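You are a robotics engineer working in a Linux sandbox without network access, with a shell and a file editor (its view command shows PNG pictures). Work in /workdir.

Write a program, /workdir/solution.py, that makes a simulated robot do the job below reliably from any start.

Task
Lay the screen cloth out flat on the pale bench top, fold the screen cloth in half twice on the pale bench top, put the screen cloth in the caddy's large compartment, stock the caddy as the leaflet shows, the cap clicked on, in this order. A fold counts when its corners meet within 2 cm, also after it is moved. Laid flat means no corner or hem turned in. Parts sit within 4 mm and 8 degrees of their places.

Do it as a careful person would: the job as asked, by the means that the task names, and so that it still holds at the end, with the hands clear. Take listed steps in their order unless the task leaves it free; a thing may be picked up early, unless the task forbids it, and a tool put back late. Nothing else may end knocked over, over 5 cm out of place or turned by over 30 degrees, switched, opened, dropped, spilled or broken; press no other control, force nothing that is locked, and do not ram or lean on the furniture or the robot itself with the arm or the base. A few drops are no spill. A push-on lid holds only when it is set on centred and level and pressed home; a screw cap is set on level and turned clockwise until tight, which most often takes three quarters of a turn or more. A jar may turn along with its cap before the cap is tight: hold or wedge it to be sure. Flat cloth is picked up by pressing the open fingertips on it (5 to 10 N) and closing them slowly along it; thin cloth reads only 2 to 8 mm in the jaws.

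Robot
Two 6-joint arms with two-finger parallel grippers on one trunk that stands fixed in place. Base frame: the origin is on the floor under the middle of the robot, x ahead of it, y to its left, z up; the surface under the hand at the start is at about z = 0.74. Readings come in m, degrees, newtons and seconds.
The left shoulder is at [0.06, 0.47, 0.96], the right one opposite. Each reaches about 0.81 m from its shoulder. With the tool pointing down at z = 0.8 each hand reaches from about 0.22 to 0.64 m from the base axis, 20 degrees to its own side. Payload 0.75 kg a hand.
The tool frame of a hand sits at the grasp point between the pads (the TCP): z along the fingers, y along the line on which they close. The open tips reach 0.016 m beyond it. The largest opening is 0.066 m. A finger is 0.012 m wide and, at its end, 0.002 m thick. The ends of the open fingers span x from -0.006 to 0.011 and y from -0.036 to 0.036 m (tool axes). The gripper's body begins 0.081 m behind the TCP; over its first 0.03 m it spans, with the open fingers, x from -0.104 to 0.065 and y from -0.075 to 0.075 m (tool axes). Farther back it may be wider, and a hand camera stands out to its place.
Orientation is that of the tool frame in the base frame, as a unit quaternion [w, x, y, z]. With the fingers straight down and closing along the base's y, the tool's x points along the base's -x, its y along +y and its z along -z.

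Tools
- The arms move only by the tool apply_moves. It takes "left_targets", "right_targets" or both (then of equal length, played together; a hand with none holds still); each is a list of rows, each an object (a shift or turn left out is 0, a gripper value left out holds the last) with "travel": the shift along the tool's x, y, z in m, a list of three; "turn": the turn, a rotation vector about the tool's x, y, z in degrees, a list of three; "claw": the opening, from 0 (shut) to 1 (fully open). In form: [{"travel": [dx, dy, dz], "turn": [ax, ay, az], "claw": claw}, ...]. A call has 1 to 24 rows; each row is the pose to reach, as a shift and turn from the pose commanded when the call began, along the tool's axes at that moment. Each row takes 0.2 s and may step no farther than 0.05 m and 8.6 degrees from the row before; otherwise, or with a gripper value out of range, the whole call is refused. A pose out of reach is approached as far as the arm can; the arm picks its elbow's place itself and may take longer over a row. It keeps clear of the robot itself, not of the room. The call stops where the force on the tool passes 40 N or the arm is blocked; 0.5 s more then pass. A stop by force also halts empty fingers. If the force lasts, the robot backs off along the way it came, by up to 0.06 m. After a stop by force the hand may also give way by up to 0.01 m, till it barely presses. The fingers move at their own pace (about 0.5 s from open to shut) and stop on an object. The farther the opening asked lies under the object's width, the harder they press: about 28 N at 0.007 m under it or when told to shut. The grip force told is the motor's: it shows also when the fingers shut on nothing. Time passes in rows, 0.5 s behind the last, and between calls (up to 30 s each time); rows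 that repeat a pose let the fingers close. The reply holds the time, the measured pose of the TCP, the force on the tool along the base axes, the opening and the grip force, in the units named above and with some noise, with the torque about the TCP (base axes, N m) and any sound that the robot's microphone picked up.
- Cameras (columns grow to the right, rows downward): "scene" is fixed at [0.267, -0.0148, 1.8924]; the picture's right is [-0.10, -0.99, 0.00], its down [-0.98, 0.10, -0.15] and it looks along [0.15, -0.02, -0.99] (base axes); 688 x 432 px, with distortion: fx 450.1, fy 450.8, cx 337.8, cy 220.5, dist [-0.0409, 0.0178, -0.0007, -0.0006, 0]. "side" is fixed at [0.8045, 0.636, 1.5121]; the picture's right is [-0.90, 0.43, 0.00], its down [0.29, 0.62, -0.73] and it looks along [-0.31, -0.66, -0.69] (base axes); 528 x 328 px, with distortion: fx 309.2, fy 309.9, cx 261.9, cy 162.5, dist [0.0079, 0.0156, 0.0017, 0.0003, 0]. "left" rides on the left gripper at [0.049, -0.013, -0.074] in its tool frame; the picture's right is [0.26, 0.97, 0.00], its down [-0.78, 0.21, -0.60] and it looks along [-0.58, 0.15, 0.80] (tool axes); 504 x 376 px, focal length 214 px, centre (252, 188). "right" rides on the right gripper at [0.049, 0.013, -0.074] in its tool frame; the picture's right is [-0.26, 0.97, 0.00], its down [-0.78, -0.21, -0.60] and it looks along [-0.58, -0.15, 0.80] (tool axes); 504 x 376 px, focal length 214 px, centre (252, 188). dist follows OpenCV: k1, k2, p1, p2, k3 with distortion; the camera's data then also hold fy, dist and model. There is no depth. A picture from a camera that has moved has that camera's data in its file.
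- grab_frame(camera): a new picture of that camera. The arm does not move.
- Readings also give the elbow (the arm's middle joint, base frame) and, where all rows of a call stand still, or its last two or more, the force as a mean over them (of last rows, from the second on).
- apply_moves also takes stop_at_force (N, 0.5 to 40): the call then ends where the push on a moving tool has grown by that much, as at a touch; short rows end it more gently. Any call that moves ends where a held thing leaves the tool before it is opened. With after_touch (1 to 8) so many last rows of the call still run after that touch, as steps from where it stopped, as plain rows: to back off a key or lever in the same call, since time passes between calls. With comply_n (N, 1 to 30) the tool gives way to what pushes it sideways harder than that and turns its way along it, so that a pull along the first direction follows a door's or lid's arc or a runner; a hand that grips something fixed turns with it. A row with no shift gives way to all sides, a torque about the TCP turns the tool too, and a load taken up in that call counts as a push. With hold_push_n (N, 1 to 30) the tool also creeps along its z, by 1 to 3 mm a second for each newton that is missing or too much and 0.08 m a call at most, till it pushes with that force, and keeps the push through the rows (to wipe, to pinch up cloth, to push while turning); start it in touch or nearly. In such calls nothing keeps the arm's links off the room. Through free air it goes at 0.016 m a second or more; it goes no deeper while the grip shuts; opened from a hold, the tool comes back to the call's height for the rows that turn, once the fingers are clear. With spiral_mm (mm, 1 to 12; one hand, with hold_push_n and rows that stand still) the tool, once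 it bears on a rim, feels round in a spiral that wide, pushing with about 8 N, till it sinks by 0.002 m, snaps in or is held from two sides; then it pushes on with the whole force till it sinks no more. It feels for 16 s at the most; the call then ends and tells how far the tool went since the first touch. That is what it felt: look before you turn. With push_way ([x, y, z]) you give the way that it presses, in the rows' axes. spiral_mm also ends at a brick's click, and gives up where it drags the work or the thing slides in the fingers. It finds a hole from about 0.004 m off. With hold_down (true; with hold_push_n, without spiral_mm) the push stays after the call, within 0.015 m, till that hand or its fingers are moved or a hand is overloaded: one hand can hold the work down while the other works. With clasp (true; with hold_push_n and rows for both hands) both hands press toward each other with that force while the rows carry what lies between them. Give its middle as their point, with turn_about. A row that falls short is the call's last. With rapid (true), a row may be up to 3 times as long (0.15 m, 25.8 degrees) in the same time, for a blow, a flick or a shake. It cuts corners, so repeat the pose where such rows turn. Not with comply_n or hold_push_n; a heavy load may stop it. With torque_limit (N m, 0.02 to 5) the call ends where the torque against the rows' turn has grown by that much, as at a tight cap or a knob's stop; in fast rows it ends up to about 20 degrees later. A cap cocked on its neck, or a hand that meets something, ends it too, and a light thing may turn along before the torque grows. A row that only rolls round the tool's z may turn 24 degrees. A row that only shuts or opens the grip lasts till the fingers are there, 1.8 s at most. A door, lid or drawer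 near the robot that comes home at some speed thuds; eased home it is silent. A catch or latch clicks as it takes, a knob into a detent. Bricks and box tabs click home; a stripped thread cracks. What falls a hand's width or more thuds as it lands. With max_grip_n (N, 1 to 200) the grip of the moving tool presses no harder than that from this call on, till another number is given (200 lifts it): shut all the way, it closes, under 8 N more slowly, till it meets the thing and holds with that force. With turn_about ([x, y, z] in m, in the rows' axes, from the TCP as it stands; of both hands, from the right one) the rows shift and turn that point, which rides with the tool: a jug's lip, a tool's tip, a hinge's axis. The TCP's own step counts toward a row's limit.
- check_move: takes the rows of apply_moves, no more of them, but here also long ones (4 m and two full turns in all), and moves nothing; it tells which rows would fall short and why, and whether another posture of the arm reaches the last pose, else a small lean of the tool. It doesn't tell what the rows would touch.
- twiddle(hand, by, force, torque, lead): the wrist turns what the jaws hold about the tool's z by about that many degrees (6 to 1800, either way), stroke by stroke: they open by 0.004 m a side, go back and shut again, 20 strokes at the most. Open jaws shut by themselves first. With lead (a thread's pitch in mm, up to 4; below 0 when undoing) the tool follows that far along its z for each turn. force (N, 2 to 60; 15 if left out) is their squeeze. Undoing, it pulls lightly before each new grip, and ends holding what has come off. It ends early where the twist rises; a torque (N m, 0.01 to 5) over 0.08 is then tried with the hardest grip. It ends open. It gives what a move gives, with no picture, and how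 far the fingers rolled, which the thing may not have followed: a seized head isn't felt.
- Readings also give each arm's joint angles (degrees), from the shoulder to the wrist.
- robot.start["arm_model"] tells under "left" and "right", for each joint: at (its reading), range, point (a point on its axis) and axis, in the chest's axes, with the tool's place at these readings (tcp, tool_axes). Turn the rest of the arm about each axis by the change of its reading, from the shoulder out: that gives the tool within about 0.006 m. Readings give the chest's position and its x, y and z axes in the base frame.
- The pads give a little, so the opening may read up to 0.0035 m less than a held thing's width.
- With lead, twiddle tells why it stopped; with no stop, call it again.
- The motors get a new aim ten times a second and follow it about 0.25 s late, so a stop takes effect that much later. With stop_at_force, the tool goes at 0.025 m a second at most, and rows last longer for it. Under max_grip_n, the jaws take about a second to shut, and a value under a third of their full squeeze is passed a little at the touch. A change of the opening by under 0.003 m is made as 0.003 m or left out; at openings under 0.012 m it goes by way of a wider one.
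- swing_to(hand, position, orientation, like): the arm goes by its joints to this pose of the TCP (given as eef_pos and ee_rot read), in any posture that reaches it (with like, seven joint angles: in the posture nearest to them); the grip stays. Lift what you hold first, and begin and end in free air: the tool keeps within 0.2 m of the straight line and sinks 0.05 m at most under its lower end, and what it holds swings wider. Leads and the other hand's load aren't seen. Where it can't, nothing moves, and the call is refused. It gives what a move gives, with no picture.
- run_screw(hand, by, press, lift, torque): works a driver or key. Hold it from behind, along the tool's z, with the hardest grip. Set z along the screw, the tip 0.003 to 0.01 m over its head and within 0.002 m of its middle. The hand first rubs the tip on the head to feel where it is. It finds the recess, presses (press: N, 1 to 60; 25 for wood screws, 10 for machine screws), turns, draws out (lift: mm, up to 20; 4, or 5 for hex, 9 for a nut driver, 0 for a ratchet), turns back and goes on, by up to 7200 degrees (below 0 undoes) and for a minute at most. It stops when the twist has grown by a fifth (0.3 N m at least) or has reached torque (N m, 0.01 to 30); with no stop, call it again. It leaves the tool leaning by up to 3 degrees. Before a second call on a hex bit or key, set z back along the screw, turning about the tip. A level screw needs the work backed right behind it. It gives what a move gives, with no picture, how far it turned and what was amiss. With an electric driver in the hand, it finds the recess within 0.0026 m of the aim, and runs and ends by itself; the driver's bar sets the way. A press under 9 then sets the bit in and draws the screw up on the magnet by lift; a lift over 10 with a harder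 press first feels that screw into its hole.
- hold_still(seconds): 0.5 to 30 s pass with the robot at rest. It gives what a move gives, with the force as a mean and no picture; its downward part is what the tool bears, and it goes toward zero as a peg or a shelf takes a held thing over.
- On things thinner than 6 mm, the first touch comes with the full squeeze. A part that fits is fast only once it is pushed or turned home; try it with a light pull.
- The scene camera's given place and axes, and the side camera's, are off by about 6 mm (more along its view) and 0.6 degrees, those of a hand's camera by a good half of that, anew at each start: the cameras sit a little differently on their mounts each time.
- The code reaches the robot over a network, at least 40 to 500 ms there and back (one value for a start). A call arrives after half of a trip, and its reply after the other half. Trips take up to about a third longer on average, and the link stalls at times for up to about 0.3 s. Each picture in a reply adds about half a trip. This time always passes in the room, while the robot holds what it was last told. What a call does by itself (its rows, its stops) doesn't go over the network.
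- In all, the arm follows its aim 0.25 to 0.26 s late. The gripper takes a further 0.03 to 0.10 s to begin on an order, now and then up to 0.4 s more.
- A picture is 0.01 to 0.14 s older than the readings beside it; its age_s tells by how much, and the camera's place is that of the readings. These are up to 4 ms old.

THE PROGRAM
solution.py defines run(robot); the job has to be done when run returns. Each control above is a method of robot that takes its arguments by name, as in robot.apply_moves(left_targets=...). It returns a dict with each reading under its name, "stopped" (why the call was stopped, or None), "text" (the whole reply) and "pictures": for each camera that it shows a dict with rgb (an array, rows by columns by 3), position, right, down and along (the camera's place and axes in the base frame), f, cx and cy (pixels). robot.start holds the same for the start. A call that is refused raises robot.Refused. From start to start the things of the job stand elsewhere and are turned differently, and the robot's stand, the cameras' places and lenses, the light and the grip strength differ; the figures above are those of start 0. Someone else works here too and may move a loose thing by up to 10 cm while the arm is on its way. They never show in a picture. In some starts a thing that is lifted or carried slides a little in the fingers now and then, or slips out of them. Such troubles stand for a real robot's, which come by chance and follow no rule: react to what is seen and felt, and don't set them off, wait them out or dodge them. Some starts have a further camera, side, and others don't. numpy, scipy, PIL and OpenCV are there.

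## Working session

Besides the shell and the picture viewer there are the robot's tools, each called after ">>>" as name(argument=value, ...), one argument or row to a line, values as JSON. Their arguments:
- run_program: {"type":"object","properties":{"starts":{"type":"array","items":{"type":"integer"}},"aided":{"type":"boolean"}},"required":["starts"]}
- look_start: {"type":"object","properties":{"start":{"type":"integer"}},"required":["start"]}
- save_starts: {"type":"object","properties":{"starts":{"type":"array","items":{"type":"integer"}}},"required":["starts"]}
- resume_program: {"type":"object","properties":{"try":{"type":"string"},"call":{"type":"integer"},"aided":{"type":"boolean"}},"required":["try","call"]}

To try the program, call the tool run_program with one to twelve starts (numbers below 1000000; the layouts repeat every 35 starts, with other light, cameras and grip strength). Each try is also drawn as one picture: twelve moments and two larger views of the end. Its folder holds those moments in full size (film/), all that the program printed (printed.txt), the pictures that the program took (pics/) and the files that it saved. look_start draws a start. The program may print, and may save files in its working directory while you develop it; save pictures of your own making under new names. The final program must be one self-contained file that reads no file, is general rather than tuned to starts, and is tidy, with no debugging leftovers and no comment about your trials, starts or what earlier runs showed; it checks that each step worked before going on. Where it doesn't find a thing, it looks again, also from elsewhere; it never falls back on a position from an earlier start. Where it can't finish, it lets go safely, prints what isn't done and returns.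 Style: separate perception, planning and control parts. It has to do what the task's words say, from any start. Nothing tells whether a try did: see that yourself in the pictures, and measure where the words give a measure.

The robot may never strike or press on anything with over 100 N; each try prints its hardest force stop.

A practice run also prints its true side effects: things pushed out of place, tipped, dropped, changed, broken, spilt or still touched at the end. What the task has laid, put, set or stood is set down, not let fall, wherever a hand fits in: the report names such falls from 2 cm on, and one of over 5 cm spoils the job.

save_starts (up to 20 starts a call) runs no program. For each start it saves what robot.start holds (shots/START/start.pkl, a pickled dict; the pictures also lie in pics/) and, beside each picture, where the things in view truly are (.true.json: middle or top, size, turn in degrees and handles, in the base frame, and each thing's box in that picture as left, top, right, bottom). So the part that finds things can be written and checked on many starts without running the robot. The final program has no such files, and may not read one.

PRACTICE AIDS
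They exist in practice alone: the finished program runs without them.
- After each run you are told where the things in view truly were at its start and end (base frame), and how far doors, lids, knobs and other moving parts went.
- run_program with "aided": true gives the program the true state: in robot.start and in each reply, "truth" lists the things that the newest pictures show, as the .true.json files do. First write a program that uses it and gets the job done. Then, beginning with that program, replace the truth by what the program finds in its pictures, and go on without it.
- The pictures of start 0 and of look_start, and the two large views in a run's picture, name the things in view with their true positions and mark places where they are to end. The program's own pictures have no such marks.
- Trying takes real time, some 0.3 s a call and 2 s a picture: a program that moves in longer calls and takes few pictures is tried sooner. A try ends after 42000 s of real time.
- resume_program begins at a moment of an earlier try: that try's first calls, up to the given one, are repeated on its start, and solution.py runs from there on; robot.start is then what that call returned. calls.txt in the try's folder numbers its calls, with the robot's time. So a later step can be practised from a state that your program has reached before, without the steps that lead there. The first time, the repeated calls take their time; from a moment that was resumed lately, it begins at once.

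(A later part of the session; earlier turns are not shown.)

```bash
cd /workdir; cat src/00_head.py src/34_plan_folds.py src/51_cloth_skills.py
```

```text
"""Spread and fold the screen cloth, put it in the caddy, and stock the caddy.

The file has five parts: geometry, perception, planning, control and the job.
Lengths are in metres, angles in degrees unless a name or a comment says otherwise.
"""
import copy
import itertools
from dataclasses import dataclass, field, replace
from functools import partial

import cv2
import numpy as np
from scipy.ndimage import map_coordinates
from scipy.optimize import brentq, least_squares, minimize
from scipy.spatial.distance import cdist
from scipy.spatial.transform import Rotation

BENCH_Z = 0.74
SIDES = ("left", "right")
UP = np.array([0.0, 0.0, 1.0])


class Trouble(Exception):
    """A step could not be done."""


class Mishap(Trouble):
    """Something went wrong that a fresh look and another try may mend."""


# ======================================================================================
# Planning: folding the cloth and taking it to the caddy
#
# For each fold both hands lift the cloth by the ends of the line on which it is to
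# fold, so that the halves hang side by side, and lay it down trailing.
# ======================================================================================

FOLD_HANG, SPINE_HANG = 0.129, 0.126          # how far the cloth hangs below the fingertips in the first and the second fold
RIDGE_LIFT = 0.03                             # how high the doubled cloth is drawn, so that it rises in a ridge,
RIDGE_DRAWS = (0.035, 0.026)                  # and how far
RIDGE_SPAN = 0.115                            # between the hands on that ridge
DOUBLED_SHAPE = [(0.045, 0.12), (0.02, 0.147), (-0.135, 0.147), (-0.135, -0.147), (0.02, -0.147), (0.045, -0.12)]      # with room to draw it
SCOOP_WIDTHS = np.linspace(0.05, 0, 11)
# Stations of the hand that draws the folded cloth: how far to the left of the compartment's middle, how high, how far rolled
UP_TO_CADDY = [(0.23, 0.045, 45), (0.2, 0.013, 45)]
INTO_CADDY = [(0.11, 0.06, 45), (-0.03, 0.055, 45), (-0.058, 0.02, 32)]


def ways_about(best, ways):
    return {way: ((way - best) / 18) ** 2 for way in ways}


def drawing_out(hang):
    """Ways back from the end, and heights, along which a doubled cloth is drawn over the bench, taut, before it is lowered."""
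    return [(hang + 0.095, hang + 0.012), (hang + 0.03, hang - 0.018), (0.088, hang - 0.034), (0.042, 0.058), (0.0, 0.012)]


def slipped_out(pose):
    return pose.shifted(-0.05 * pose.axes[:, 2])


def tipping_over(path, way, angle):
    """The path with the hand tipping over towards the heading way as it sinks, so that the fold in its fingers lies down."""
    shares = [np.clip((BENCH_Z + 0.1 - pose.tip[2]) / 0.08, 0, 1) for pose in path]
    turn = np.radians(angle) * np.r_[direction(way + 90), 0]
    return [Pose.with_tip(pose.tip, turn_matrix(share * turn) @ pose.axes) for pose, share in zip(path, shares)]


def tipped_far(errors, paths, way, solids):
    """The paths with each hand tipping over as far as it can."""
    for side in SIDES[::-1]:
        for angle in range(45, 0, -5):
            option = {**paths, side: tipping_over(paths[side], way, angle)}
            whole = {hand: [*path, path[-1], slipped_out(path[-1])] for hand, path in option.items()}
            if all(reach_left(errors[side], pose) > 1 for pose in whole[side]) and paths_clear(whole, solids):
                paths = option
                log('tipped', side, angle)  #D
                break
    return paths


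def plan_hang_and_lay(errors, bench, grips, lifted, trail, tilts=(0, 0)):
    """Paths that raise the cloth by two pinches, lifted so high already, and lay it down on a trail; and their heading."""
    key, twists = bar_between(grips, lifted)
    top = np.r_[key[:2], BENCH_Z + trail.steps[0][1] + 0.033, key[3:]]
    rising = bar_paths(errors, [key, top], twists, tilts)
    if paths_clear(rising, bench.solids()) and (lay := plan_bar_lay(errors, bench, top, twists, trail, tilts)):
        laying = tipped_far(errors, *lay, bench.solids())
        return {side: rising[side] + laying[side] for side in SIDES}, lay[1]
    return None


def second_fold_strain(bench, ends, way):
    """What it costs the hands to get at the line of the second fold, if the first is laid down at these places."""
    left, right = (lean_to_reach(side, at_height(ends - back * direction(way), BENCH_Z)) for side, back in zip(SIDES, (0, 0.085)))
    room = np.min([solid.beside(ends + 0.09 * direction(way)) for solid in TRUNK + bench.standing()], axis=0)
    return sum(np.maximum(excess, 0) ** 2 for excess in ((left - 8) / 6, (right + 5) / 5, (0.11 - room) / 0.01))


def plan_first_fold(errors, bench):
    """Pinches at the two ends of a middle line of the flat cloth, paths that lay it down doubled, and their heading.
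    It is laid aslant, so that both hands can get at the line of the second fold."""
    frame, options = bench.cloth.frame(), []
    middles = (frame + np.roll(frame, 1, 0)) / 2
    for ends in middles[[[0, 2], [2, 0], [1, 3], [3, 1]]]:
        along = unit(ends[1] - ends[0])
        spots = [Spot(end + 0.014 * way, heading(along), 0, 0.04) for end, way in zip(ends, (along, -along))]
        options += itertools.islice(pinch_pairs(errors, spots, bench.solids()), 4)
    trail = Trail(drawing_out(FOLD_HANG), DOUBLED_SHAPE, ways_about(145, range(130, 171, 8)), partial(second_fold_strain, bench))
    for grips in sorted(options, key=lambda grips: sum(grip.cost for grip in grips.values())):
        if lay := plan_hang_and_lay(errors, bench, grips, 0.035, trail):
            return grips, *lay
    return None


def beside_ridge(errors, grip):
    """From where the right hand comes to the ridge, past the left one."""
    return replace(grip, place=grip.place + 0.12 * direction(grip.yaw - 90)).hovering(errors)


def spine_grips(errors, bench, fold, inward):
    """The ways to take the line of the second fold, best first: the left hand's pinch by the first fold,
    and both hands' grips on the ridge that it has drawn. The hands lean apart to make room."""
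    yaw, solids = heading(inward), bench.solids()
    for draw, roll, tilt in itertools.product(RIDGE_DRAWS, (0, -10), (30, 35, 25, 40, 45)):
        first = Pinch(fold + 0.015 * inward, yaw, tilt, 0.046)
        drawn = first.place - draw * inward
        grips = {"left": replace(first, place=drawn), "right": Pinch(drawn + RIDGE_SPAN * inward, yaw, tilt - 37, 0.042, roll=roll)}
        if (first.possible(errors["left"], solids) and all(grip.possible(errors[side], solids) for side, grip in grips.items())
                and transit({"left": grips["left"].above(RIDGE_LIFT), "right": stowed("right")},
                            {"right": beside_ridge(errors["right"], grips["right"])}, 0.25)):
            yield first, grips


def plan_second_fold(errors, bench):
    """The left hand's pinch, both hands' grips on the ridge, paths that lay the cloth down with its spine
    towards the caddy, and their heading."""
    near = bench.corner[0] + 0.18, max(bench.caddy.middle[1] + 0.29, -0.08)
    trail = Trail(drawing_out(SPINE_HANG), sheet_shape(0.125, 0.135), ways_about(-100, range(-131, -90, 8)),
                  lambda ends, _: (length(ends - near) / 0.08) ** 2)
    for first, grips in spine_grips(errors, bench, *bench.cloth.side_facing(bench.fold_faces)):
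        if lay := plan_hang_and_lay(errors, bench, grips, RIDGE_LIFT, trail, [grip.tilt for grip in grips.values()]):
            log('F2 plan', mm(first.place), round(first.yaw), [g.tilt for g in grips.values()], [mm(p[-1].tip[:2]) for p in lay[0].values()], lay[1])  #D
            return first, grips, *lay
    return None


def slanted(place, height, way, roll):
    """The key for a hand that draws the cloth towards the heading way, rolled so that its fingers point back along it."""
    return [*place, BENCH_Z + height, way + 90, 0, -roll]


def plan_spine_draw(errors, bench, stations, tries):
    """The poses in which the closing fingers take the middle of the spine, the lower one sliding under it, and a path
    that draws the cloth through the stations. It never hangs free, and the drag evens out its layers."""
    middle, inward = bench.cloth.side_facing(bench.fold_faces)
    spine, way, box = middle - bench.cloth.depth(middle)[0] * inward, heading(-inward), bench.compartment()
    for roll in (45, 40, 35, 30, 25):
        closing = [slanted(spine + (0.024 + 0.005 * min(tries, 2) - out) * inward, max(0.003 + up, 0.007), way, roll)
                   for out, up in np.outer(SCOOP_WIDTHS / 2, direction(roll))]
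        keys = [slanted(box.place((0, across)), height, box.yaw - 90, min(roll, most)) for across, height, most in stations]
        paths = [hand_path(errors, rows) for rows in (closing, filled_in([closing[-1], slanted(spine, 0.05, way, roll), *keys]))]
        if all(paths_clear({errors.side: path}, bench.solids(), 0.002) for path in paths):
            log('carry plan', mm(spine), round(way), roll)  #D
            return paths
    return None


# ======================================================================================
# Control: pinching, stretching and laying the cloth
# ======================================================================================

CLOTH_HELD = 0.0009               # shut fingers read less than this when they are empty
FOUR_LAYERS = 0.0024              # and more than this with the twice folded cloth between them
LET_GO = 0.032                    # at a smaller opening the cloth clings to the fingers


def follow(rig, paths, **options):
    """Follow paths with hands that hold the cloth."""
    stopped = rig.play(paths, **options)["stopped"]
    if stopped or any(rig.arms[side].width < CLOTH_HELD for side in paths):
        raise Mishap(f"the cloth is not in the fingers, or the hand was stopped: {stopped}")


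def close_slowly(rig, grips):
    """Shut the fingers over rows that all but stand still, so that they move at the rows' pace."""
    rows = max(8, round(max(grip.opening for grip in grips.values()) / 0.0055))
    rig.play({side: [rig.arms[side].goal.shifted(UP * 0.0002 * (row % 2)) for row in range(rows + 3)] for side in grips},
             {side: np.linspace(grip.opening, 0, rows + 1)[1:] for side, grip in grips.items()})


def check_hold(rig, sides, least=CLOTH_HELD):
    log('hold', [rig.arms[side].width for side in sides])  #D
    if any(rig.arms[side].width < least for side in sides):
        raise Mishap("the fingers have not caught the cloth")


def bear_down(rig, sides, depth):
    """Press on the bench by aiming about so far below where it holds the fingertips up; less far where the arm is stiffer."""
    give = {side: np.clip((length((rig.arms[side].goal.tip - SHOULDER[side])[:2]) / 0.58) ** 2, 0.55, 1.15) for side in sides}
    for _ in range(3):
        lacks = {side: depth * give[side] - rig.arms[side].held_up for side in sides}
        if max(lacks.values()) < 0.002:
            return
        if rig.play({side: [rig.arms[side].goal.shifted(-UP * lack * share) for share in (0.4, 0.8, 1, 1)] for side, lack in lacks.items()})["stopped"]:
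            break
        log('bear', {s: (mm(a.pose.tip - a.goal.tip), mm(a.pose.tip[2] - BENCH_Z), a.force.round().tolist()) for s, a in rig.arms.items() if s in sides})  #D
    raise Mishap("the fingers do not bear on the bench as they should")


def lift_off(rig, sides, height=0.035, opening=None):
    rig.glide({side: rig.arms[side].goal.shifted(UP * (height + rig.arms[side].held_up)) for side in sides}, 0.1,
              opening and {side: opening for side in sides})


def come_down(rig, grips, heights=(0.012, 0.007, 0.003, 0.001)):
    """Bring the hands over the places of some pinches, and down till they all but touch."""
    rig.travel({side: grip.hovering(rig.arms[side].errors) for side, grip in grips.items()}, openings={side: grip.opening for side, grip in grips.items()})
    stopped = rig.glide({side: grip.above(0.018) for side, grip in grips.items()}, 0.2, max_grip_n=200)["stopped"]
    if stopped or any(length(rig.arms[side].pose.tip - rig.arms[side].goal.tip) > 0.012 for side in grips):
        raise Mishap("a hand met something on its way to the cloth")
    rig.play({side: [grip.above(height) for height in heights] for side, grip in grips.items()})


def pinch(rig, grips, lift=0.035):
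    """Press the open fingertips on the cloth, close them slowly, and lift a little.
    A hand that has missed the cloth before may have touched it with one finger only: it is rolled a little, each way in turn."""
    come_down(rig, {side: replace(grip, roll=(0, 2.5, -2.5)[rig.arms[side].misses % 3]) for side, grip in grips.items()})
    bear_down(rig, grips, 0.009 + 0.004 * any(rig.arms[side].misses for side in grips))
    close_slowly(rig, grips)
    log('pinched', {side: (mm(grip.place), round(grip.yaw), grip.tilt, rig.arms[side].width, mm(rig.arms[side].pose.tip - grip.above(0).tip), round(float(rig.arms[side].force[2])), rig.arms[side].misses) for side, grip in grips.items()})  #D
    arms = [rig.arms[side] for side in grips]
    for arm in arms:
        arm.misses = arm.misses + 1 if arm.width < CLOTH_HELD else 0
    if any(arm.misses for arm in arms):
        lift_off(rig, grips, lift, LET_GO)
        raise Mishap("the fingers have not caught the cloth")
    lift_off(rig, grips, lift)
    check_hold(rig, grips)


def take_ridge(rig, side, grip):
    """Close the fingers on the ridge that the other hand has drawn."""
    rig.travel({side: beside_ridge(rig.errors[side], grip)}, openings={side: grip.opening})
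    rig.move(side, grip.above(0.06))
    film(rig, "ridge", [side, "side"])  #D
    rig.move(side, grip.above(0.012), speed=0.08)
    close_slowly(rig, {side: grip})
    check_hold(rig, SIDES)


def scoop(rig, side, poses):
    """Take the folded cloth by its spine with a slanted hand, going through these poses as the fingers close."""
    rig.travel({side: poses[0].shifted(UP * 0.14)}, openings={side: SCOOP_WIDTHS[0]})
    rig.move(side, poses[0].shifted(UP * 0.017))
    rig.play({side: [poses[0].shifted(UP * height) for height in (0.009, 0.004, 0.001, 0)] + poses + poses[-1:] * 2},
             {side: np.r_[[SCOOP_WIDTHS[0]] * 4, SCOOP_WIDTHS]})
    arm = rig.arms[side]
    arm.misses = arm.misses + 1 if arm.width < FOUR_LAYERS else 0
    film(rig, "scoop", [side, "side"])  #D
    check_hold(rig, [side], FOUR_LAYERS)


def stretch(rig, key, twists):
    """Draw the hands apart till the cloth between them is taut; give the bar's key then."""
    gap = lambda: length(rig.arms["left"].pose.tip - rig.arms["right"].pose.tip)
    while key[4] < 0.42:
        wider = key + [0, 0, 0, 0, 0.014]
        paths = bar_paths(rig.errors, [key, wider], twists)
        if paths is None:
            break
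        follow(rig, paths)
        key = wider
        if key[4] - gap() > 0.006:
            break
    log('taut', mm(gap()), mm(key[4]), [rig.arms[side].width for side in SIDES])  #D
    return np.r_[key[:4], gap() - 0.002]


def draw_along(rig, presses, shifts):
    """Press on the cloth at two places and shift them: apart, to take out the pleats between, or both the same way."""
    come_down(rig, presses)
    bear_down(rig, presses, 0.007)
    goals = {side: rig.arms[side].goal for side in shifts}
    rig.play({side: straight(goal, goal.shifted(np.r_[shifts[side], 0]), count=12) for side, goal in goals.items()})
    log('swept', {s: (a.width, mm(a.goal.tip[:2]), mm(a.pose.tip - a.goal.tip), a.force.round().tolist()) for s, a in rig.arms.items()})  #D
    lift_off(rig, shifts)


def stroke(rig, side, start, poses, openings):
    come_down(rig, {side: start})
    bear_down(rig, [side], 0.007)
    sunk = rig.arms[side].goal.tip - start.above(0).tip
    rig.play({side: [pose.shifted(sunk) for pose in poses]}, {side: openings})
    film(rig, 'stroke', [side])  #D
    lift_off(rig, [side])


def release(rig, sides):
    """Let go of the cloth and lift the hands clear of it; give the places where they were."""
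    places = np.array([rig.arms[side].pose.tip[:2] for side in sides])
    if any(rig.arms[side].opening < LET_GO for side in sides):
        rig.grip({side: LET_GO for side in sides}, rows=2)
    rig.glide({side: rig.arms[side].goal.shifted(UP * 0.05) for side in sides}, speed=0.12)
    return places


def slip_out(rig, sides):
    """Let go with slanted hands: draw the lower fingers out from under the cloth before lifting them."""
    rig.grip({side: LET_GO for side in sides}, rows=2)
    rig.glide({side: slipped_out(rig.arms[side].goal) for side in sides}, speed=0.12)


def put_down_anyhow(rig, bench):
    """After a mishap, lower whatever of the cloth is still held on to the bench and let go."""
    for side in SIDES:
        if not rig.arms[side].in_step:
            rig.resume(side)
    held = [side for side in SIDES if rig.arms[side].opening < 0.01 and rig.arms[side].width > CLOTH_HELD]
    if len(held) == 1 and rig.arms[held[0]].pose.tip[2] > SAFE_Z:
        arm = rig.arms[held[0]]
        rig.stow(*(side for side in SIDES if side not in held))
        rig.travel({arm.side: over_work_area(arm.errors, bench, arm.pose.tip[2])})
        rig.move(arm.side, over_work_area(arm.errors, bench, BENCH_Z + 0.05))
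    elif held:
        rig.glide({side: rig.arms[side].goal.shifted(UP * min(BENCH_Z + 0.05 - rig.arms[side].goal.tip[2], 0)) for side in held})
    rig.grip({side: 0.05 for side in SIDES}, rows=2)
```

```bash
cd /workdir; cat src/33_plan_cloth.py
```

```text
# ======================================================================================
# Planning: spreading the cloth
# ======================================================================================

DEEP_INSET, DEEP_OPENING = 0.052, 0.045       # of pinches that leave the hem beyond them flat
HEM_GAP = CLOTH_SIDE - 0.024      # between two pinches at the ends of a hem
TOWARDS = {180 + turn: (turn / 25) ** 2 for turn in range(-40, 41, 10)}
AWAY = {turn: (turn / 25) ** 2 for turn in range(-40, 41, 10)}


def tip_spot(cloth, tip, ridge, slack, inset=0.027):
    return Spot(cloth.points[tip] - inset * cloth.outward(tip), ridge, slack)


def hem_spots(cloth, tips, deeper):
    """Spots by two tips. At a square corner the pinch lies close to the side, clear of the hem between them."""
    ends = cloth.points[list(tips)]
    full = np.array([cloth.full_corner(tip) for tip in tips])
    ends = np.where(length(full - ends)[:, None] < 0.009, (full + ends) / 2, ends)
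    along = unit(ends[1] - ends[0])
    inward = np.array([-along[1], along[0]]) * np.sign(np.cross(np.r_[along, 0], np.r_[cloth.middle - ends[0], 0])[2])
    spots = []
    for tip, end, way in zip(tips, ends, (along, -along)):
        spot, square = tip_spot(cloth, tip, heading(along), 75), end + (0.013 + deeper / 3) * way + (0.023 + deeper) * inward
        spots.append(replace(spot, place=square) if cloth.depth(square)[0] > 0.009 else spot)
    return spots


def tip_doubt(cloth, tip):
    """What speaks against a tip of the outline being one of the cloth's corners."""
    near, far = cloth.angles(0.018)[tip], cloth.angles(0.045)[tip]
    return (max(near - 105, 0) / 18) ** 2 + (max(far - 100, 0) / 22) ** 2


def tip_pairs(cloth, last_held):
    """Pairs of tips with what speaks against them: the ends of a hem are best, opposite corners next."""
    pairs = []
    for tips in itertools.combinations(cloth.tips()[:8], 2):
        ends = cloth.points[list(tips)]
        span = length(ends[1] - ends[0])
        hem = ((span - 0.287) / (0.022 if span > 0.287 else 0.04)) ** 2 + min((cloth.bulge(*tips) / 0.025) ** 2, 2.5)
        diagonal = 3.5 + ((span - 0.4) / 0.07) ** 2 + 10 * (cloth.share > 0.62)
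        held = (cdist(ends, last_held) < 0.06).any(1).sum()
        pairs.append((min(hem, diagonal) + sum(tip_doubt(cloth, tip) for tip in tips) + (0, 0.5, 8)[held], tips))
    return sorted(pairs, key=lambda pair: pair[0])


def plan_two_hands(errors, bench, last_held, deeper):
    """The best two pinches for stretching the cloth; or None. Deeper inside a corner they take its upper layer only."""
    cloth, solids = bench.cloth, bench.solids()
    best = (7.0 if cloth.share < 0.35 else 10.0 if cloth.share < 0.62 else 14.0, None)
    for cost, tips in tip_pairs(cloth, last_held):
        for order in (tips, tips[::-1]) if cost < best[0] else ():
            for grips in itertools.islice(pinch_pairs(errors, hem_spots(cloth, order, deeper), solids), 6):
                total = cost + 0.3 * sum(grip.cost for grip in grips.values())
                if total < best[0] and paths_clear(raising_bar(errors, bench, grips)[0], solids):
                    best = total, grips
    log('pairs', [(round(float(c), 1), mm(cloth.points[t[0]]), mm(cloth.points[t[1]])) for c, t in tip_pairs(cloth, last_held)[:3]], 'best %.1f' % best[0])  #D
    return best[1]


def raising_bar(errors, bench, grips):
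    """Paths that lift the cloth by two pinches and bring it before the robot, and the bar's key there."""
    key, twists = bar_between(grips, 0.035)
    top = np.array([bench.corner[0] / 2 + 0.31, bench.work_area().middle[1] / 2 + 0.05, BENCH_Z + 0.34, -90, key[4]])
    halfway = np.r_[0.6 * key[:2] + 0.2 * (bench.cloth.middle + top[:2]), BENCH_Z + 0.2, key[3:]]
    return bar_paths(errors, [key, halfway, top], twists), top


def plan_bar_lay(errors, bench, key, twists, trail, tilts=(0, 0)):
    """Paths that take a cloth that hangs from two hands down to the bench, and their heading; None if there are none."""
    best = np.inf, None
    for cost, end, way in trail.sites(bench, SIDES, key[4])[:30]:
        keys = trail.keys(end, way, wrap(way, 180) - 90, key[4])
        over = np.r_[keys[0, :2], max(keys[0, 2], min(key[2], keys[0, 2] + 0.03)), keys[0, 3:]]
        last = bar_paths(errors, keys[[-1, -1]], twists, tilts) if cost < best[0] else None
        cost += sum((path[-1].axes[2, 1] / 0.08) ** 2 for path in last.values()) if last else np.inf
        if cost < best[0] and paths_clear(paths := bar_paths(errors, [key, over, *keys], twists, tilts), bench.solids()):
            best = cost, (paths, way)
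            log('site', mm(end), way, 'cost %.1f' % cost)  #D
    return best[1]


def whole_hems(cloth, last_held):
    """The ends of the stretches of outline that look like whole hems, with what speaks against each; best first."""
    if cloth.share > 0.7:
        frame = cloth.frame()
        hems = [(frame[[k - 1, k]], 0.0) for k in range(4)]
    else:
        hems = [(cloth.points[list(tips)], 1 + sum(tip_doubt(cloth, tip) for tip in tips))
                for tips in itertools.combinations(cloth.tips()[:8], 2)]
    rated = []
    for ends, doubt in hems:
        doubt += ((length(ends[1] - ends[0]) - 0.29) / 0.015) ** 2 + ((np.minimum(cloth.depth(ends), 0) / 0.02) ** 2).sum()
        doubt += (abs(cloth.depth(np.linspace(*ends, 9)[2:-2])).max() / 0.012) ** 2
        rated.append((doubt + 3.0 * (cdist(ends, last_held) < 0.09).any(1).all(), ends))
    return sorted(rated, key=lambda hem: hem[0])


def deep_spots(cloth, ends, tries):
    """Spots by the two sides, so far inside a hem that a flap of cloth is left beyond the fingers."""
    along = unit(ends[1] - ends[0])
    inward = unit(cloth.middle - ends[0] - along * (along @ (cloth.middle - ends[0])))
    spots = []
    for end, way in zip(ends, (along, -along)):
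        places = end + (DEEP_INSET + 0.003 * tries) * inward + np.arange(-0.02, 0.06, 0.002)[:, None] * way
        inside = np.min([cloth.depth(places + off * inward) for off in (-0.02, 0, 0.02)], axis=0) > 0.015 + 0.004 * tries
        spots += [Spot(place, heading(along), 15, DEEP_OPENING) for place in places[inside][:1]]
    return spots


def plan_deep_hold(errors, bench, last_held, tries):
    """Pinches well inside a hem that lies out whole; or None."""
    best, solids = (5.0, None), bench.solids()
    for doubt, ends in whole_hems(bench.cloth, last_held):
        spots = deep_spots(bench.cloth, ends, tries) if doubt < best[0] else []
        for order in (spots, spots[::-1]) if len(spots) == 2 else ():
            for grips in itertools.islice(pinch_pairs(errors, order, solids), 6):
                cost = doubt + 0.5 * sum(grip.cost for grip in grips.values())
                if cost < best[0] and paths_clear(raising_bar(errors, bench, grips)[0], solids):
                    best = cost, grips
    log('hems', [(round(float(c), 1), mm(e.mean(0))) for c, e in whole_hems(bench.cloth, last_held)[:4]], 'best %.1f' % best[0])  #D
    return best[1]


def presses_at(errors, bench, rim, inward, shift):
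    """The ways for shut fingers to press on the cloth just inside a point of its rim and shift it, best first."""
    places = rim + np.arange(0.02, 0.1, 0.004)[:, None] * inward
    found, solids = [], bench.solids()
    for place in places[bench.cloth.depth(places) > 0.017][:7:3]:
        for turn in (0, -40, 40, -80, 80) if len(found) < 3 else ():
            yaw = heading(place - SHOULDER[errors.side][:2]) + turn
            tilt = max(level_tilt(errors.side, at_height(at, BENCH_Z - 0.005), yaw) for at in (place, place + shift))
            options = (Pinch(place, yaw, tilt + more, 0.0, ((tilt + more) / 30) ** 2 + (length(place - rim) / 0.04) ** 2 + (turn / 200) ** 2)
                       for more in (0, 15, -15))
            found += itertools.islice((press for press in options if press.possible(errors, solids)
                                       and replace(press, place=place + shift).possible(errors, solids)), 1)
    return sorted(found, key=lambda press: press.cost)


def plan_draw(errors, bench, options):
    """The best of some options (cost, two points of the rim, the ways in from them, their shifts): its points,
    and the hands' presses and shifts; or None."""
    best = np.inf, None
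    for (cost, *ends), order in itertools.product(sorted(options, key=lambda option: option[0]), (1, -1)):
        ways = [presses_at(errors[side], bench, *end) if cost < best[0] else [] for side, *end in zip(SIDES[::order], *ends)]
        for pair in itertools.product(*ways):
            total, presses = cost + pair[0].cost + pair[1].cost, dict(zip(SIDES[::order], pair))
            if total < best[0] and both_fit(errors, presses):
                best = total, (ends[0], presses, dict(zip(SIDES[::order], ends[2])))
    return best[1]


def slack_lines(cloth):
    """Lines across the cloth that are too short, each with its lack. A pull along the weave cannot do harm,
    but a diagonal must not be drawn longer than the weave allows, or it rises in a ridge."""
    frame, weave = cloth.frame(), cloth.weave()
    spans = length(weave[:, :, 1] - weave[:, :, 0])
    diagonal = length(np.minimum(spans.max(1), CLOTH_SIDE - 0.002))
    lines = [(ends, CLOTH_SIDE - span) for ends, span in zip(weave.reshape(-1, 2, 2), spans.flat) if span < CLOTH_SIDE - 0.009]
    return lines + [(ends, min(lack, 0.06)) for ends in (frame[::2], frame[1::2]) if (lack := diagonal - length(ends[1] - ends[0])) > 0.006]


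def plan_pull(errors, bench, in_vain):
    """How to pull the cloth taut along a slack line, unless such a line has been pulled in vain; or None."""
    options = []
    for (ends, lack), share in itertools.product(slack_lines(bench.cloth), (0.5, 0.3, 0.7, 0.1, 0.9)):
        inward = unit(ends[::-1] - ends)
        shifts = -inward * (lack * np.array([[share], [1 - share]]) + 0.01)
        cramped = ((np.maximum(0.02 - room_at(bench, ends + shifts), 0) / 0.015) ** 2).sum()
        if all(abs(inward[0] @ unit(other[1] - other[0])) < 0.9 for other in in_vain):
            options.append((cramped + abs(share - 0.5) - lack / 0.008, ends, inward, shifts))
    log('slack', [(mm(e.mean(0)), round(float(heading(e[1] - e[0]))), round(1000 * l)) for e, l in slack_lines(bench.cloth)])  #D
    return plan_draw(errors, bench, options)


def pinning(grip, pin, outward, opening, lift):
    """The pose in which one fingertip is on the cloth at pin, and the other so far outwards and so high above it."""
    dip = np.degrees(np.arcsin(lift / opening))
    return replace(grip, place=pin + opening / 2 * outward).dipping(heading(-outward), dip).above(lift / 2)


def plan_stroke(errors, bench, corner):
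    """How to take the curl out of a corner. One finger pins the cloth; the other sweeps out over the corner, comes down
    on its tip, and arches it the other way and back. Give the hand, its first grip, and its poses and openings; or None."""
    outward, solids = unit(corner - bench.cloth.middle), bench.solids()
    width = np.clip(0.004 - 2 * bench.cloth.depth(corner)[0], 0.034, 0.058)
    pin, options = corner - (width + 0.006) * outward, []
    openings = np.r_[0.006 + (width - 0.006) * eased(9), [width] * 4, np.interp(range(1, 12), (0, 5, 6, 11), (width, 0.012, 0.012, width))]
    lifts = np.r_[np.minimum(0.2 * openings[:9], 0.0065), np.linspace(0.005, 0, 3), [0] * 12]
    for side in SIDES:
        for grip in pinches(errors[side], Spot(pin + width / 2 * outward, heading(outward) + 90, 15, width), solids):
            start = replace(grip, place=pin + 0.003 * outward, opening=0.006).dipping(heading(-outward), 11.5)
            if start.possible(errors[side], solids):
                options.append((side, start, [pinning(grip, pin, outward, *row) for row in zip(openings, lifts)], openings))
    return min(options, key=lambda option: option[1].cost, default=None)


def peeks(errors, bench, corner, outward):
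    """The ways to bring a hand's camera low over the cloth, looking out across a corner: the hand, its pose above and below."""
    for turn, side in itertools.product((0, -15, 15), sorted(SIDES, key=lambda side: unit(SHOULDER[side][:2] - corner) @ outward)):
        yaw = heading(outward) + turn
        poses = hand_path(errors[side], [[*(corner - 0.085 * direction(yaw)), z, yaw, 32] for z in (SAFE_Z, BENCH_Z + 0.065)])
        if poses and clearance(hand_balls(poses[1], FULL_OPENING), bench.solids()) > 0.005:
            yield side, *poses


def plan_slide(errors, bench):
    """How to draw a flat cloth by its leading hem to where it has more room; or None."""
    frame, options = bench.cloth.frame(), []
    room = lambda shift: min(room_at(bench, bench.cloth.points + shift).min(), 0.015)
    for k, turn, way in itertools.product(range(4), (-45, 0, 45), (0.015, 0.03, 0.045)):
        corners = frame[[k - 1, k]]
        ahead = direction(heading(corners.mean(0) - bench.cloth.middle) + turn)
        if room(way * ahead) > room(0) + 0.005:
            options.append(((0.015 - room(way * ahead)) / 0.002 + abs(turn) / 45 + way / 0.03,
                            corners, unit(bench.cloth.middle - corners), np.array([(way + 0.008) * ahead] * 2)))
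    return plan_draw(errors, bench, options)


def sheet_shape(gap, hang, ahead=0.035):
    """The outline of a cloth that trails behind a bar: a triangle behind a long bar, else a rectangle."""
    half = gap / 2 + 0.012
    back = 0.03 if gap > 0.33 else half
    return [(ahead, half), (-hang, back), (-hang, -back), (ahead, -half)]


def on_floor(bench, spot):
    """The spot, raised if it lies in the caddy or on the tray."""
    return replace(spot, floor=BENCH_Z + 2 * LINING * (bench.floor_at(spot.place) > BENCH_Z))


def inner_spots(bench):
    """Spots well inside a cloth whose tips no hand can get at."""
    cloth = bench.cloth
    places = np.vstack([cloth.middle, (cloth.middle + cloth.points[::len(cloth.points) // 6]) / 2])
    return [on_floor(bench, Spot(place, 0, 90, 0.045)) for place in places[(cloth.depth(places) > 0.015) & (bench.floor_at(places) > 0)]]


def plan_one_hand(errors, bench, last_held, tries):
    """A pinch at a tip, and a path that lets the cloth hang from it and lays it out as a strip; or None."""
    cloth, solids, options = bench.cloth, bench.solids(), []
    tips = cloth.tips(widest=170)
    for tip, side in itertools.product(tips[:8], SIDES):
        spot = on_floor(bench, tip_spot(cloth, tip, heading(cloth.outward(tip)), 60, 0.025 + 0.006 * min(tries, 3)))
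        held_before = len(last_held) and length(last_held - spot.place).min() < 0.04
        merit = length(cloth.points[tip] - cloth.middle) / 0.05 - tip_doubt(cloth, tip) - 3 * held_before
        options += [(0.3 * grip.cost - merit, side, grip) for grip in pinches(errors[side], spot, solids)[:3]]
    for spot, side in itertools.product(inner_spots(bench) if not options else (), SIDES):
        options += [(grip.cost, side, grip) for grip in pinches(errors[side], spot, solids)[:1]]
    hang = 0.385
    for _, side, grip in sorted(options, key=lambda option: option[0]):
        trail = Trail(paying_out(hang, 0.012), [(0.02, 0), (-0.25, 0.07), (-hang, 0), (-0.25, -0.07)],
                      {-MIRROR[side] * way: ((way - 70) / 25) ** 2 for way in range(30, 101, 10)})
        for _, end, way in trail.sites(bench, [side])[:12]:
            top = at_height(cloth.middle, BENCH_Z + hang + 0.13)
            yaw = heading(end - SHOULDER[side][:2]) if abs(wrap(grip.yaw - heading(top - SHOULDER[side]))) < 100 else grip.yaw
            keys = trail.keys(end, way, yaw, 0)
            rising = [grip.key(0.035), grip.key(0.09), [*(grip.place + top[:2]) / 2, BENCH_Z + 0.2, grip.yaw, 0], [*top, yaw, 0],
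                      [*(keys[0, :2] + top[:2]) / 2, top[2] - 0.02, yaw, 0]]
            paths = {side: hand_path(errors[side], filled_in([*rising, *keys]))}
            if paths_clear(paths, solids):
                log('strip', side, mm(grip.place), round(grip.yaw), grip.tilt, mm(end), way)  #D
                return {side: grip}, paths
    return None
```

```bash
cd /workdir; cat src/22_cloth_view.py src/24_bench.py
```

```text
# ======================================================================================
# Perception: the cloth's outline
# ======================================================================================

CLOTH_SIDE = 0.294
CLOTH_Z = BENCH_Z + 0.002
CURL, TUCK = 0.004, 0.02          # the leeway for a corner that curls, and for one that is turned in


def yellowness(view):
    """How much less blue than the bench top each warm pixel is: 0 on the wood, up to 0.6 on the cloth."""
    if "yellow" not in view.cache:
        tint = tints(view)
        warm = (tint[..., 0] > -0.16) & (tint[..., 0] < 0.24) & (tint[..., 2] > -1.3)
        view.cache["yellow"] = (1 - np.exp(-tint[..., 1])) * warm
    return view.cache["yellow"]


def cloth_mask(view, grid, z=CLOTH_Z):
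    """The cloth on a map. Its sheen makes some folds pale, so the border is set by the yellow next to it."""
    yellow = remap(yellowness(view), grid.pixels(view, z))
    pixel = (view.pose.place[2] - z) / view.focal[0] / grid.cell
    rough = yellow > 0.13
    mask = shrink(rough, 2.2 * pixel) | (rough & (yellow > 0.5 * cv2.dilate(yellow, disc(2.5 * pixel))))
    return grow(shrink(mask, 0.002 / grid.cell), 0.002 / grid.cell), yellow


def polygon_area(points):
    x, y = points.T
    return 0.5 * float(x @ np.roll(y, -1) - y @ np.roll(x, -1))


def resampled(ring, step):
    """Evenly spaced points along a closed line."""
    ring = np.vstack([ring, ring[:1]])
    way = np.r_[0, np.cumsum(length(np.diff(ring, axis=0)))]
    marks = np.linspace(0, way[-1], max(int(way[-1] / step), 8), endpoint=False)
    return np.stack([np.interp(marks, way, ring[:, k]) for k in range(2)], -1)


def crossing(*lines):
    """Where the straight lines through two sets of points meet."""
    normals = np.array([np.linalg.svd(points - points.mean(0))[2][1] for points in lines])
    return np.linalg.lstsq(normals, [normal @ points.mean(0) for normal, points in zip(normals, lines)], rcond=None)[0]


class Outline:
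    """The cloth's outline on the bench, anticlockwise."""
    STEP = 0.002

    def __init__(self, points):
        self.points = resampled(points if polygon_area(points) > 0 else points[::-1], self.STEP)
        self.area = polygon_area(self.points)
        self.share = self.area / CLOTH_SIDE ** 2
        moments = cv2.moments(self.points.astype(np.float32) * 1000)
        self.middle = np.array([moments["m10"], moments["m01"]]) / moments["m00"] / 1000

    def along(self, index, way):
        """The point so far along the outline from the point with that index."""
        return self.points[(index + int(round(way / self.STEP))) % len(self.points)]

    def nearest(self, point):
        return int(length(self.points - point[:2]).argmin())

    def depth(self, points):
        """How far inside the outline each point lies; negative outside."""
        ring = (self.points * 1000).astype(np.float32)
        return np.array([cv2.pointPolygonTest(ring, (float(x), float(y)), True)
                         for x, y in np.atleast_2d(points)[:, :2] * 1000]) / 1000

    def angles(self, span):
        """The inner angle at each point, between the points span before and behind it."""
        index = np.arange(len(self.points))
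        back, ahead = self.along(index, -span) - self.points, self.along(index, span) - self.points
        return np.degrees(np.arctan2(ahead[:, 0] * back[:, 1] - ahead[:, 1] * back[:, 0], (back * ahead).sum(1))) % 360

    def tips(self, span=0.03, widest=135):
        """The indices of the outline's sharp points, sharpest first."""
        angles, reach = self.angles(span), int(span / self.STEP)
        around_each = np.min([np.roll(angles, shift) for shift in range(-reach, reach + 1)], axis=0)
        return sorted(np.flatnonzero((angles <= around_each) & (angles < widest)), key=lambda i: angles[i])

    def outward(self, index, span=0.03):
        """The direction in which the outline points at a tip, or faces on an edge."""
        chord = unit(self.points[index] - self.along(index, -span)) + unit(self.along(index, span) - self.points[index])
        return unit([chord[1], -chord[0]])

    def bulge(self, first, second):
        """How far the outline strays from the straight line between two of its points, on the straighter side."""
        low, high = sorted((first, second))
        along = unit(self.points[high] - self.points[low])
        off = abs((self.points - self.points[low]) @ [-along[1], along[0]])
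        return float(min(off[low:high + 1].max(), np.r_[off[high:], off[:low + 1]].max()))

    def corners(self):
        """The indices of the four points that lie farthest into the corners of the smallest box round the outline."""
        angle = cv2.minAreaRect(self.points.astype(np.float32) * 1000)[2]
        return [int((self.points @ direction(angle + 45 + 90 * k)).argmax()) for k in range(4)]

    def box(self):
        """The width and the length of the smallest box round the outline."""
        return np.sort(cv2.minAreaRect(self.points.astype(np.float32) * 1000)[1]) / 1000

    def spread(self, way):
        """How widely the outline is spread in a direction."""
        return float(np.std(self.points @ way))

    def stretch(self, index, first, last):
        """The points from so far to so far along the outline from the point with that index."""
        return self.points[(index + np.arange(int(first / self.STEP), int(last / self.STEP) + 1)) % len(self.points)]

    def full_corner(self, index, near=0.035, far=0.09):
        """Where the straight stretches of outline before and behind a corner would meet."""
        return crossing(self.stretch(index, -far, -near), self.stretch(index, near, far))

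    def frame(self):
        """The corners of the four straight lines through the middles of the sides."""
        corners, count = self.corners(), len(self.points)
        spans = [(after - index) % count * self.STEP for index, after in zip(corners, np.roll(corners, -1))]
        sides = [self.stretch(index, 0.17 * span, 0.83 * span) for index, span in zip(corners, spans)]
        return np.array([crossing(sides[k - 1], sides[k]) for k in range(4)])

    def weave(self):
        """The ends of five lines from side to side, in each of the two directions of the weave."""
        frame, lines = self.frame(), []
        for a, b, c, d in (frame, np.roll(frame, 1, 0)):
            for ends in np.linspace([a, d], [b, c], 11)[1::2]:
                lines.append(ends + self.depth(ends)[:, None] * unit(ends - ends[::-1]))
        return np.reshape(lines, (2, 5, 2, 2))

    def side_facing(self, way):
        """The middle of the side that faces a direction, and the way in from there."""
        frame = self.frame()
        sides = [((frame[k] + frame[k - 1]) / 2, direction(heading(frame[k] - frame[k - 1]) + 90)) for k in range(4)]
        return min(sides, key=lambda side: side[1] @ way)

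    def full_corners(self):
        return np.array([self.full_corner(index) for index in self.corners()])

    def corner_towards(self, way):
        """The corner that lies farthest in a direction, and the way in which it points."""
        corners = self.full_corners()
        k = (corners @ way).argmax()
        return corners[k], unit(unit(corners[k] - corners[k - 1]) + unit(corners[k] - corners[k - 3]))

    def jut(self, corner, outward):
        """How far the tip by a corner reaches beyond the place where the sides would meet."""
        tip = int((self.points @ outward - (length(self.points - corner) > 0.05)).argmax())
        return float((self.points[tip] - self.full_corner(tip)) @ outward)

    def sides(self):
        """The lengths of the sides between those corners, and how far the outline strays from each."""
        corners = self.corners()
        pairs = list(zip(corners, corners[1:] + corners[:1]))
        return np.array([(length(self.points[a] - self.points[b]), self.bulge(a, b)) for a, b in pairs]).T


def lies_flat(cloth, leeway=0.0):
    """Whether the outline is that of the whole square, with all its hems out and its corners short by the leeway at most."""
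    corners = cloth.full_corners()
    return (cloth.share > 0.93 and length(corners - np.roll(corners, 1, 0)).min() > CLOTH_SIDE - 0.017
            and cloth.depth(corners).min() > -0.0085 - leeway and cloth.sides()[1].max() < 0.012 + leeway)


def lies_folded(cloth, folds, leeway=0.0):
    """Whether the outline is that of the square folded in half so often; a layer that is out of line widens or skews it."""
    size, corners = np.array([CLOTH_SIDE / 2, CLOTH_SIDE / folds]), cloth.full_corners()
    sides = np.sort(length(corners - np.roll(corners, 1, 0))) - np.repeat(size, 2)
    diagonal = length(corners[:2] - corners[2:]).max() - length(size)
    most = (0.009, 0.013)[folds - 1] + leeway
    return (-0.014 - leeway < sides.min() and sides.max() < most and -0.004 - leeway < diagonal < most - 0.0005
            and cloth.depth(corners).min() > -most - 0.0025 and abs(cloth.share * 2 ** folds - 1) < 0.075 + 8 * leeway)


def see_cloth(view, floor_at, z=CLOTH_Z):
    """The outline of the largest yellow patch on the bench, or None."""
    grid = Grid(np.array([0.1, -0.75]), np.array([0.9, 0.65]), 0.001)
    mask, yellow = cloth_mask(view, grid, z)
    patches = [patch for patch in blobs(mask, smallest=6000)
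               if np.percentile(yellow[patch], 90) > 0.25 and (floor_at(grid.xy[patch]) > 0).mean() > 0.6]
    if not patches:
        return None
    ring = max(cv2.findContours(patches[0].astype(np.uint8), cv2.RETR_EXTERNAL, cv2.CHAIN_APPROX_NONE)[0], key=len)
    return Outline(grid.place(ring[:, 0, ::-1].astype(float)))


def corner_rise(views, floor_at, corner, outward):
    """How far a corner stands above the hems beside it: the more aslant of two views shows it jutting out farther."""
    outlines = [see_cloth(view, floor_at) for view in views]
    if None in outlines:
        return None
    juts = [outline.jut(corner, outward) for outline in outlines]
    slants = [(corner - view.pose.place[:2]) @ outward / (view.pose.place[2] - CLOTH_Z) for view in views]
    return (juts[1] - juts[0]) / (slants[1] - slants[0])


# ======================================================================================
# Perception: the caddy's sockets, and what is known of the bench
# ======================================================================================

BENCH_WIDTH, WIDTH_IN_USE = 1.24, 1.06      # leads lie along the right end
LINING = 0.004                    # the floors of the tray and the caddy lie this high above the bench
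TRAY = Solid(np.zeros(2), BENCH_Z + 0.018, half=(0.04, 0.125))
CADDY = Solid(np.zeros(2), BENCH_Z + 0.036, half=(0.14, 0.106))
COMPARTMENT = Solid(np.array([-0.036, 0.0]), BENCH_Z + LINING, half=(0.1, 0.101))
SOCKETS = {     # from left to right as the leaflet has them: place in the caddy, height and middle radius of the rim
    BOTTLE: ((0.103, 0.0762), 0.0357, 0.021), BRUSH: ((0.103, 0.0282), 0.0357, 0.0103),
    TUBE: ((0.103, -0.0148), 0.0357, 0.0155), BULB: ((0.103, -0.072), 0.0252, 0.0175)}
TRUNK = [Solid(np.zeros(2), 0.843, half=(0.16, 0.284)), Solid(np.zeros(2), 0.808, half=(0.189, 0.5)),
         *(Solid(SHOULDER[side][:2], 0.885, 0.121) for side in SIDES)]      # what the arms keep clear of by themselves
COLLAR = 0.103                    # the height on the bottle of the collar over which the cap goes
CAP_SEAT = 0.0925                 # the height on the bottle of the cap's lower edge when it is on


def rim_points(caddy, part, wider=0.0):
    place, height, radius = SOCKETS[part]
    circle = np.array([direction(angle) for angle in range(0, 360, 8)])
    return at_height(caddy.place(place) + (radius + wider) * circle, BENCH_Z + height + caddy.top - CADDY.top)


def rim_in_view(view, caddy, part):
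    """Which points of a socket's rim the picture shows."""
    pixels = view.project(rim_points(caddy, part))
    return view.inside(pixels, 3) & (sample(view.hidden, pixels) == 0)


def fit_sockets(view, caddy, part, empty):
    """The caddy moved to where the empty sockets' rims shine, one of them best; and how clearly that one shows.
    Where several rims are in view, their spacing also tells how far below the camera they are."""
    shade, middle = np.log(blur(view.rgb.mean(2), 0.6) + 4), rim_points(caddy, part).mean(0)
    slope = (middle - view.pose.place)[:2] / (middle - view.pose.place)[2]

    def moved(x, y, rise=0.0, turn=0.0):
        place = middle[:2] + [x, y] + rise * slope + rot_z(turn)[:2, :2] @ (caddy.middle - middle[:2])
        return replace(caddy, middle=place, top=caddy.top + rise, yaw=caddy.yaw + turn)

    def shine(box, which):
        hole, inner, outer, beside = (sample(shade, view.project(rim_points(box, which, wider)))
                                      for wider in (-0.0022, -0.0008, 0.0008, 0.0022))
        steps = (inner - hole).clip(-0.1, 0.3) + (outer - beside).clip(-0.1, 0.3)
        return (steps * rim_in_view(view, box, which)).mean()

    all_shine = lambda x: sum(shine(moved(*x), which) for which in [part, *empty])
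    fit = max(itertools.product(np.arange(-0.015, 0.0151, 0.0015), repeat=2), key=all_shine)
    fit = climb(lambda x: shine(moved(*x), part), fit, [0.001, 0.001])
    if sum(rim_in_view(view, moved(*fit), which).mean() > 0.6 for which in empty) > 1:
        rises = np.arange(-0.006, 0.0061, 0.002) + CADDY.top - caddy.top
        fit = climb(all_shine, max(([*fit, rise, turn] for rise in rises for turn in (-1, 0, 1)), key=all_shine), [0.0005, 0.0005, 0.001, 0.5])
    return moved(*fit), shine(moved(*fit), part)


class Bench:
    """What is known of the bench top and the things on it."""

    def __init__(self, scene):
        self.corner = find_bench_corner(scene)
        self.scene = self.tray = self.caddy = self.cloth = None
        self.fold_faces = None                              # the direction from the cloth's middle to its last fold
        self.berth = 0.045                                  # how far the parts are kept from the cloth
        self.loose, self.seated = {}, []
        self.failed = {part: [] for part in PARTS}          # the ways to handle each part that have not worked
        self.update(scene)

    def place(self, back, right):
        """The point so far behind the bench's front edge and so far from its left edge."""
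        return self.corner + [back, -right]

    def floor_at(self, places):
        """The height on which a part would rest; 0 off the part of the bench that is in use."""
        places = np.asarray(places)[..., :2]
        in_use = (abs(places - self.place(0.23, WIDTH_IN_USE / 2)) < [0.23, WIDTH_IN_USE / 2]).all(-1)
        lined = sum(box.beside(places) < 0 for box in (self.tray, self.caddy) if box)
        return in_use * (BENCH_Z + LINING * lined)

    def compartment(self):
        return replace(COMPARTMENT, middle=self.caddy.place(COMPARTMENT.middle), yaw=self.caddy.yaw)

    def seat(self, part):
        """The part in its place in the caddy."""
        foot = at_height(self.caddy.place(SOCKETS[BOTTLE if part is CAP else part][0]), BENCH_Z + LINING + self.caddy.top - CADDY.top)
        return Sighting(part, foot + (part is CAP) * CAP_SEAT * UP, UP)

    def without_seated(self, view, but=None):
        for part in self.seated:
            view = view if part is but else hide(view, self.seat(part), margin=4)
        return view

    def in_seat(self, view, part):
        """The part, if a picture from close by shows it in its place."""
        seat = self.seat(part)
        seen = fit_seated(self.without_seated(view, but=part) if part is not CAP else view, seat, CADDY.top)
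        log('in_seat', part.name, mm(seen.middle - seat.middle), 'tilt %.1f score %.2f' % (seen.tilt, seen.score), true_part(RIG[0], part))  #D
        shot(view, 'seat', seen.pieces())  #D
        return seen if seen.score > 0.42 and length(seen.middle - seat.middle) < 0.007 and seen.tilt < 7 else None

    def work_area(self, margin=0.0):
        """The part of the bench that the work on the cloth needs."""
        return Solid(self.place(0.25, 0.68), 0, margin, (0.3, 0.34))

    def in_the_way(self):
        """The loose parts that stand in the work area or by the cloth."""
        near_cloth = lambda sighting: self.cloth is not None and self.cloth.depth(sighting.balls()).max() > -self.berth
        return [part for part, sighting in self.loose.items() if (part is not BRUSH or not self.tray.beside(sighting.foot) < 0)
                and (self.work_area().beside(sighting.middle) < 0 or near_cloth(sighting))]

    def note_caddy(self, caddy):
        self.caddy = replace(caddy, yaw=wrap(caddy.yaw, 180))

    def update_boxes(self, view, only_missing=False):
        """Look for the caddy and the tray. The slim brush is too faint from afar, but its ring is on the tray."""
        tray, caddy = find_box(view, TRAY, "tray", self.floor_at), find_box(view, CADDY, "grey", self.floor_at)
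        is_news = lambda seen, known: seen and (not known or not only_missing and length(seen.middle - known.middle) > 0.012)
        if is_news(caddy, self.caddy):
            self.note_caddy(caddy)
        if is_news(tray, self.tray):
            if not self.tray or BRUSH in self.loose and length(self.loose[BRUSH].foot[:2] - self.tray.middle) < 0.02:
                self.loose[BRUSH] = resting(BRUSH, tray.middle, BENCH_Z + LINING)
            self.tray = tray

    def update(self, scene):
        """Take in a picture of the scene camera."""
        self.update_boxes(scene)
        self.scene, self.cloth = scene, see_cloth(scene, self.floor_at)
        wanted = [part for part in PARTS if part is not BRUSH and part not in self.seated]
        self.loose.update(find_parts(self.without_seated(scene), self.floor_at, wanted, self.loose, least=0.2))

    def update_from_hand(self, view, part):
        """Look for a part in a picture of a hand's camera."""
        wanted = [other for other in ([BOTTLE] if part is CAP else []) + [part] if other not in self.seated]
        found = find_parts(self.without_seated(view), self.floor_at, wanted, self.loose, least=0.33)
        for q, f in found.items(): log('hand sees', q.name, mm(f.foot), 'tilt %.0f col %.2f crisp %.2f' % (f.tilt, f.score, crispness(view, f, 2)), true_part(RIG[0], q))  #D
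        self.loose.update(found)
        return found.get(part)

    def fixtures(self):
        """The robot's trunk, the leaflet that leans away at the back, the wall on the right, and the leads."""
        back = [Solid(self.place(depth + 0.3, BENCH_WIDTH / 2), BENCH_Z + top, half=(0.3, BENCH_WIDTH / 2))
                for depth, top in ((0.475, 0.07), (0.51, 0.15), (0.55, 0.3))]
        return TRUNK + back + [Solid(self.place(0.3, BENCH_WIDTH + 0.3), 2.0, half=(1.0, 0.3)),
                               Solid(self.place(0.45, 1.15), BENCH_Z + 0.012, half=(0.21, 0.07))]

    def caddy_solids(self):
        caddy = self.caddy
        return caddy.hollow(BENCH_Z + LINING) + [Solid(caddy.place((0.0655, 0)), caddy.top, 0.0015, (0, caddy.half[1]), caddy.yaw)] + [
            Solid(caddy.place(place), BENCH_Z + height, radius + 0.001) for place, height, radius in SOCKETS.values()]

    def standing(self, without=()):
        sightings = [sighting for sighting in (*self.loose.values(), *map(self.seat, self.seated)) if sighting.part not in without]
        return [solid for sighting in sightings for solid in sighting.solids()]

    def solids(self, without=()):
        return self.fixtures() + self.tray.hollow(BENCH_Z + LINING) + self.caddy_solids() + self.standing(without)
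```

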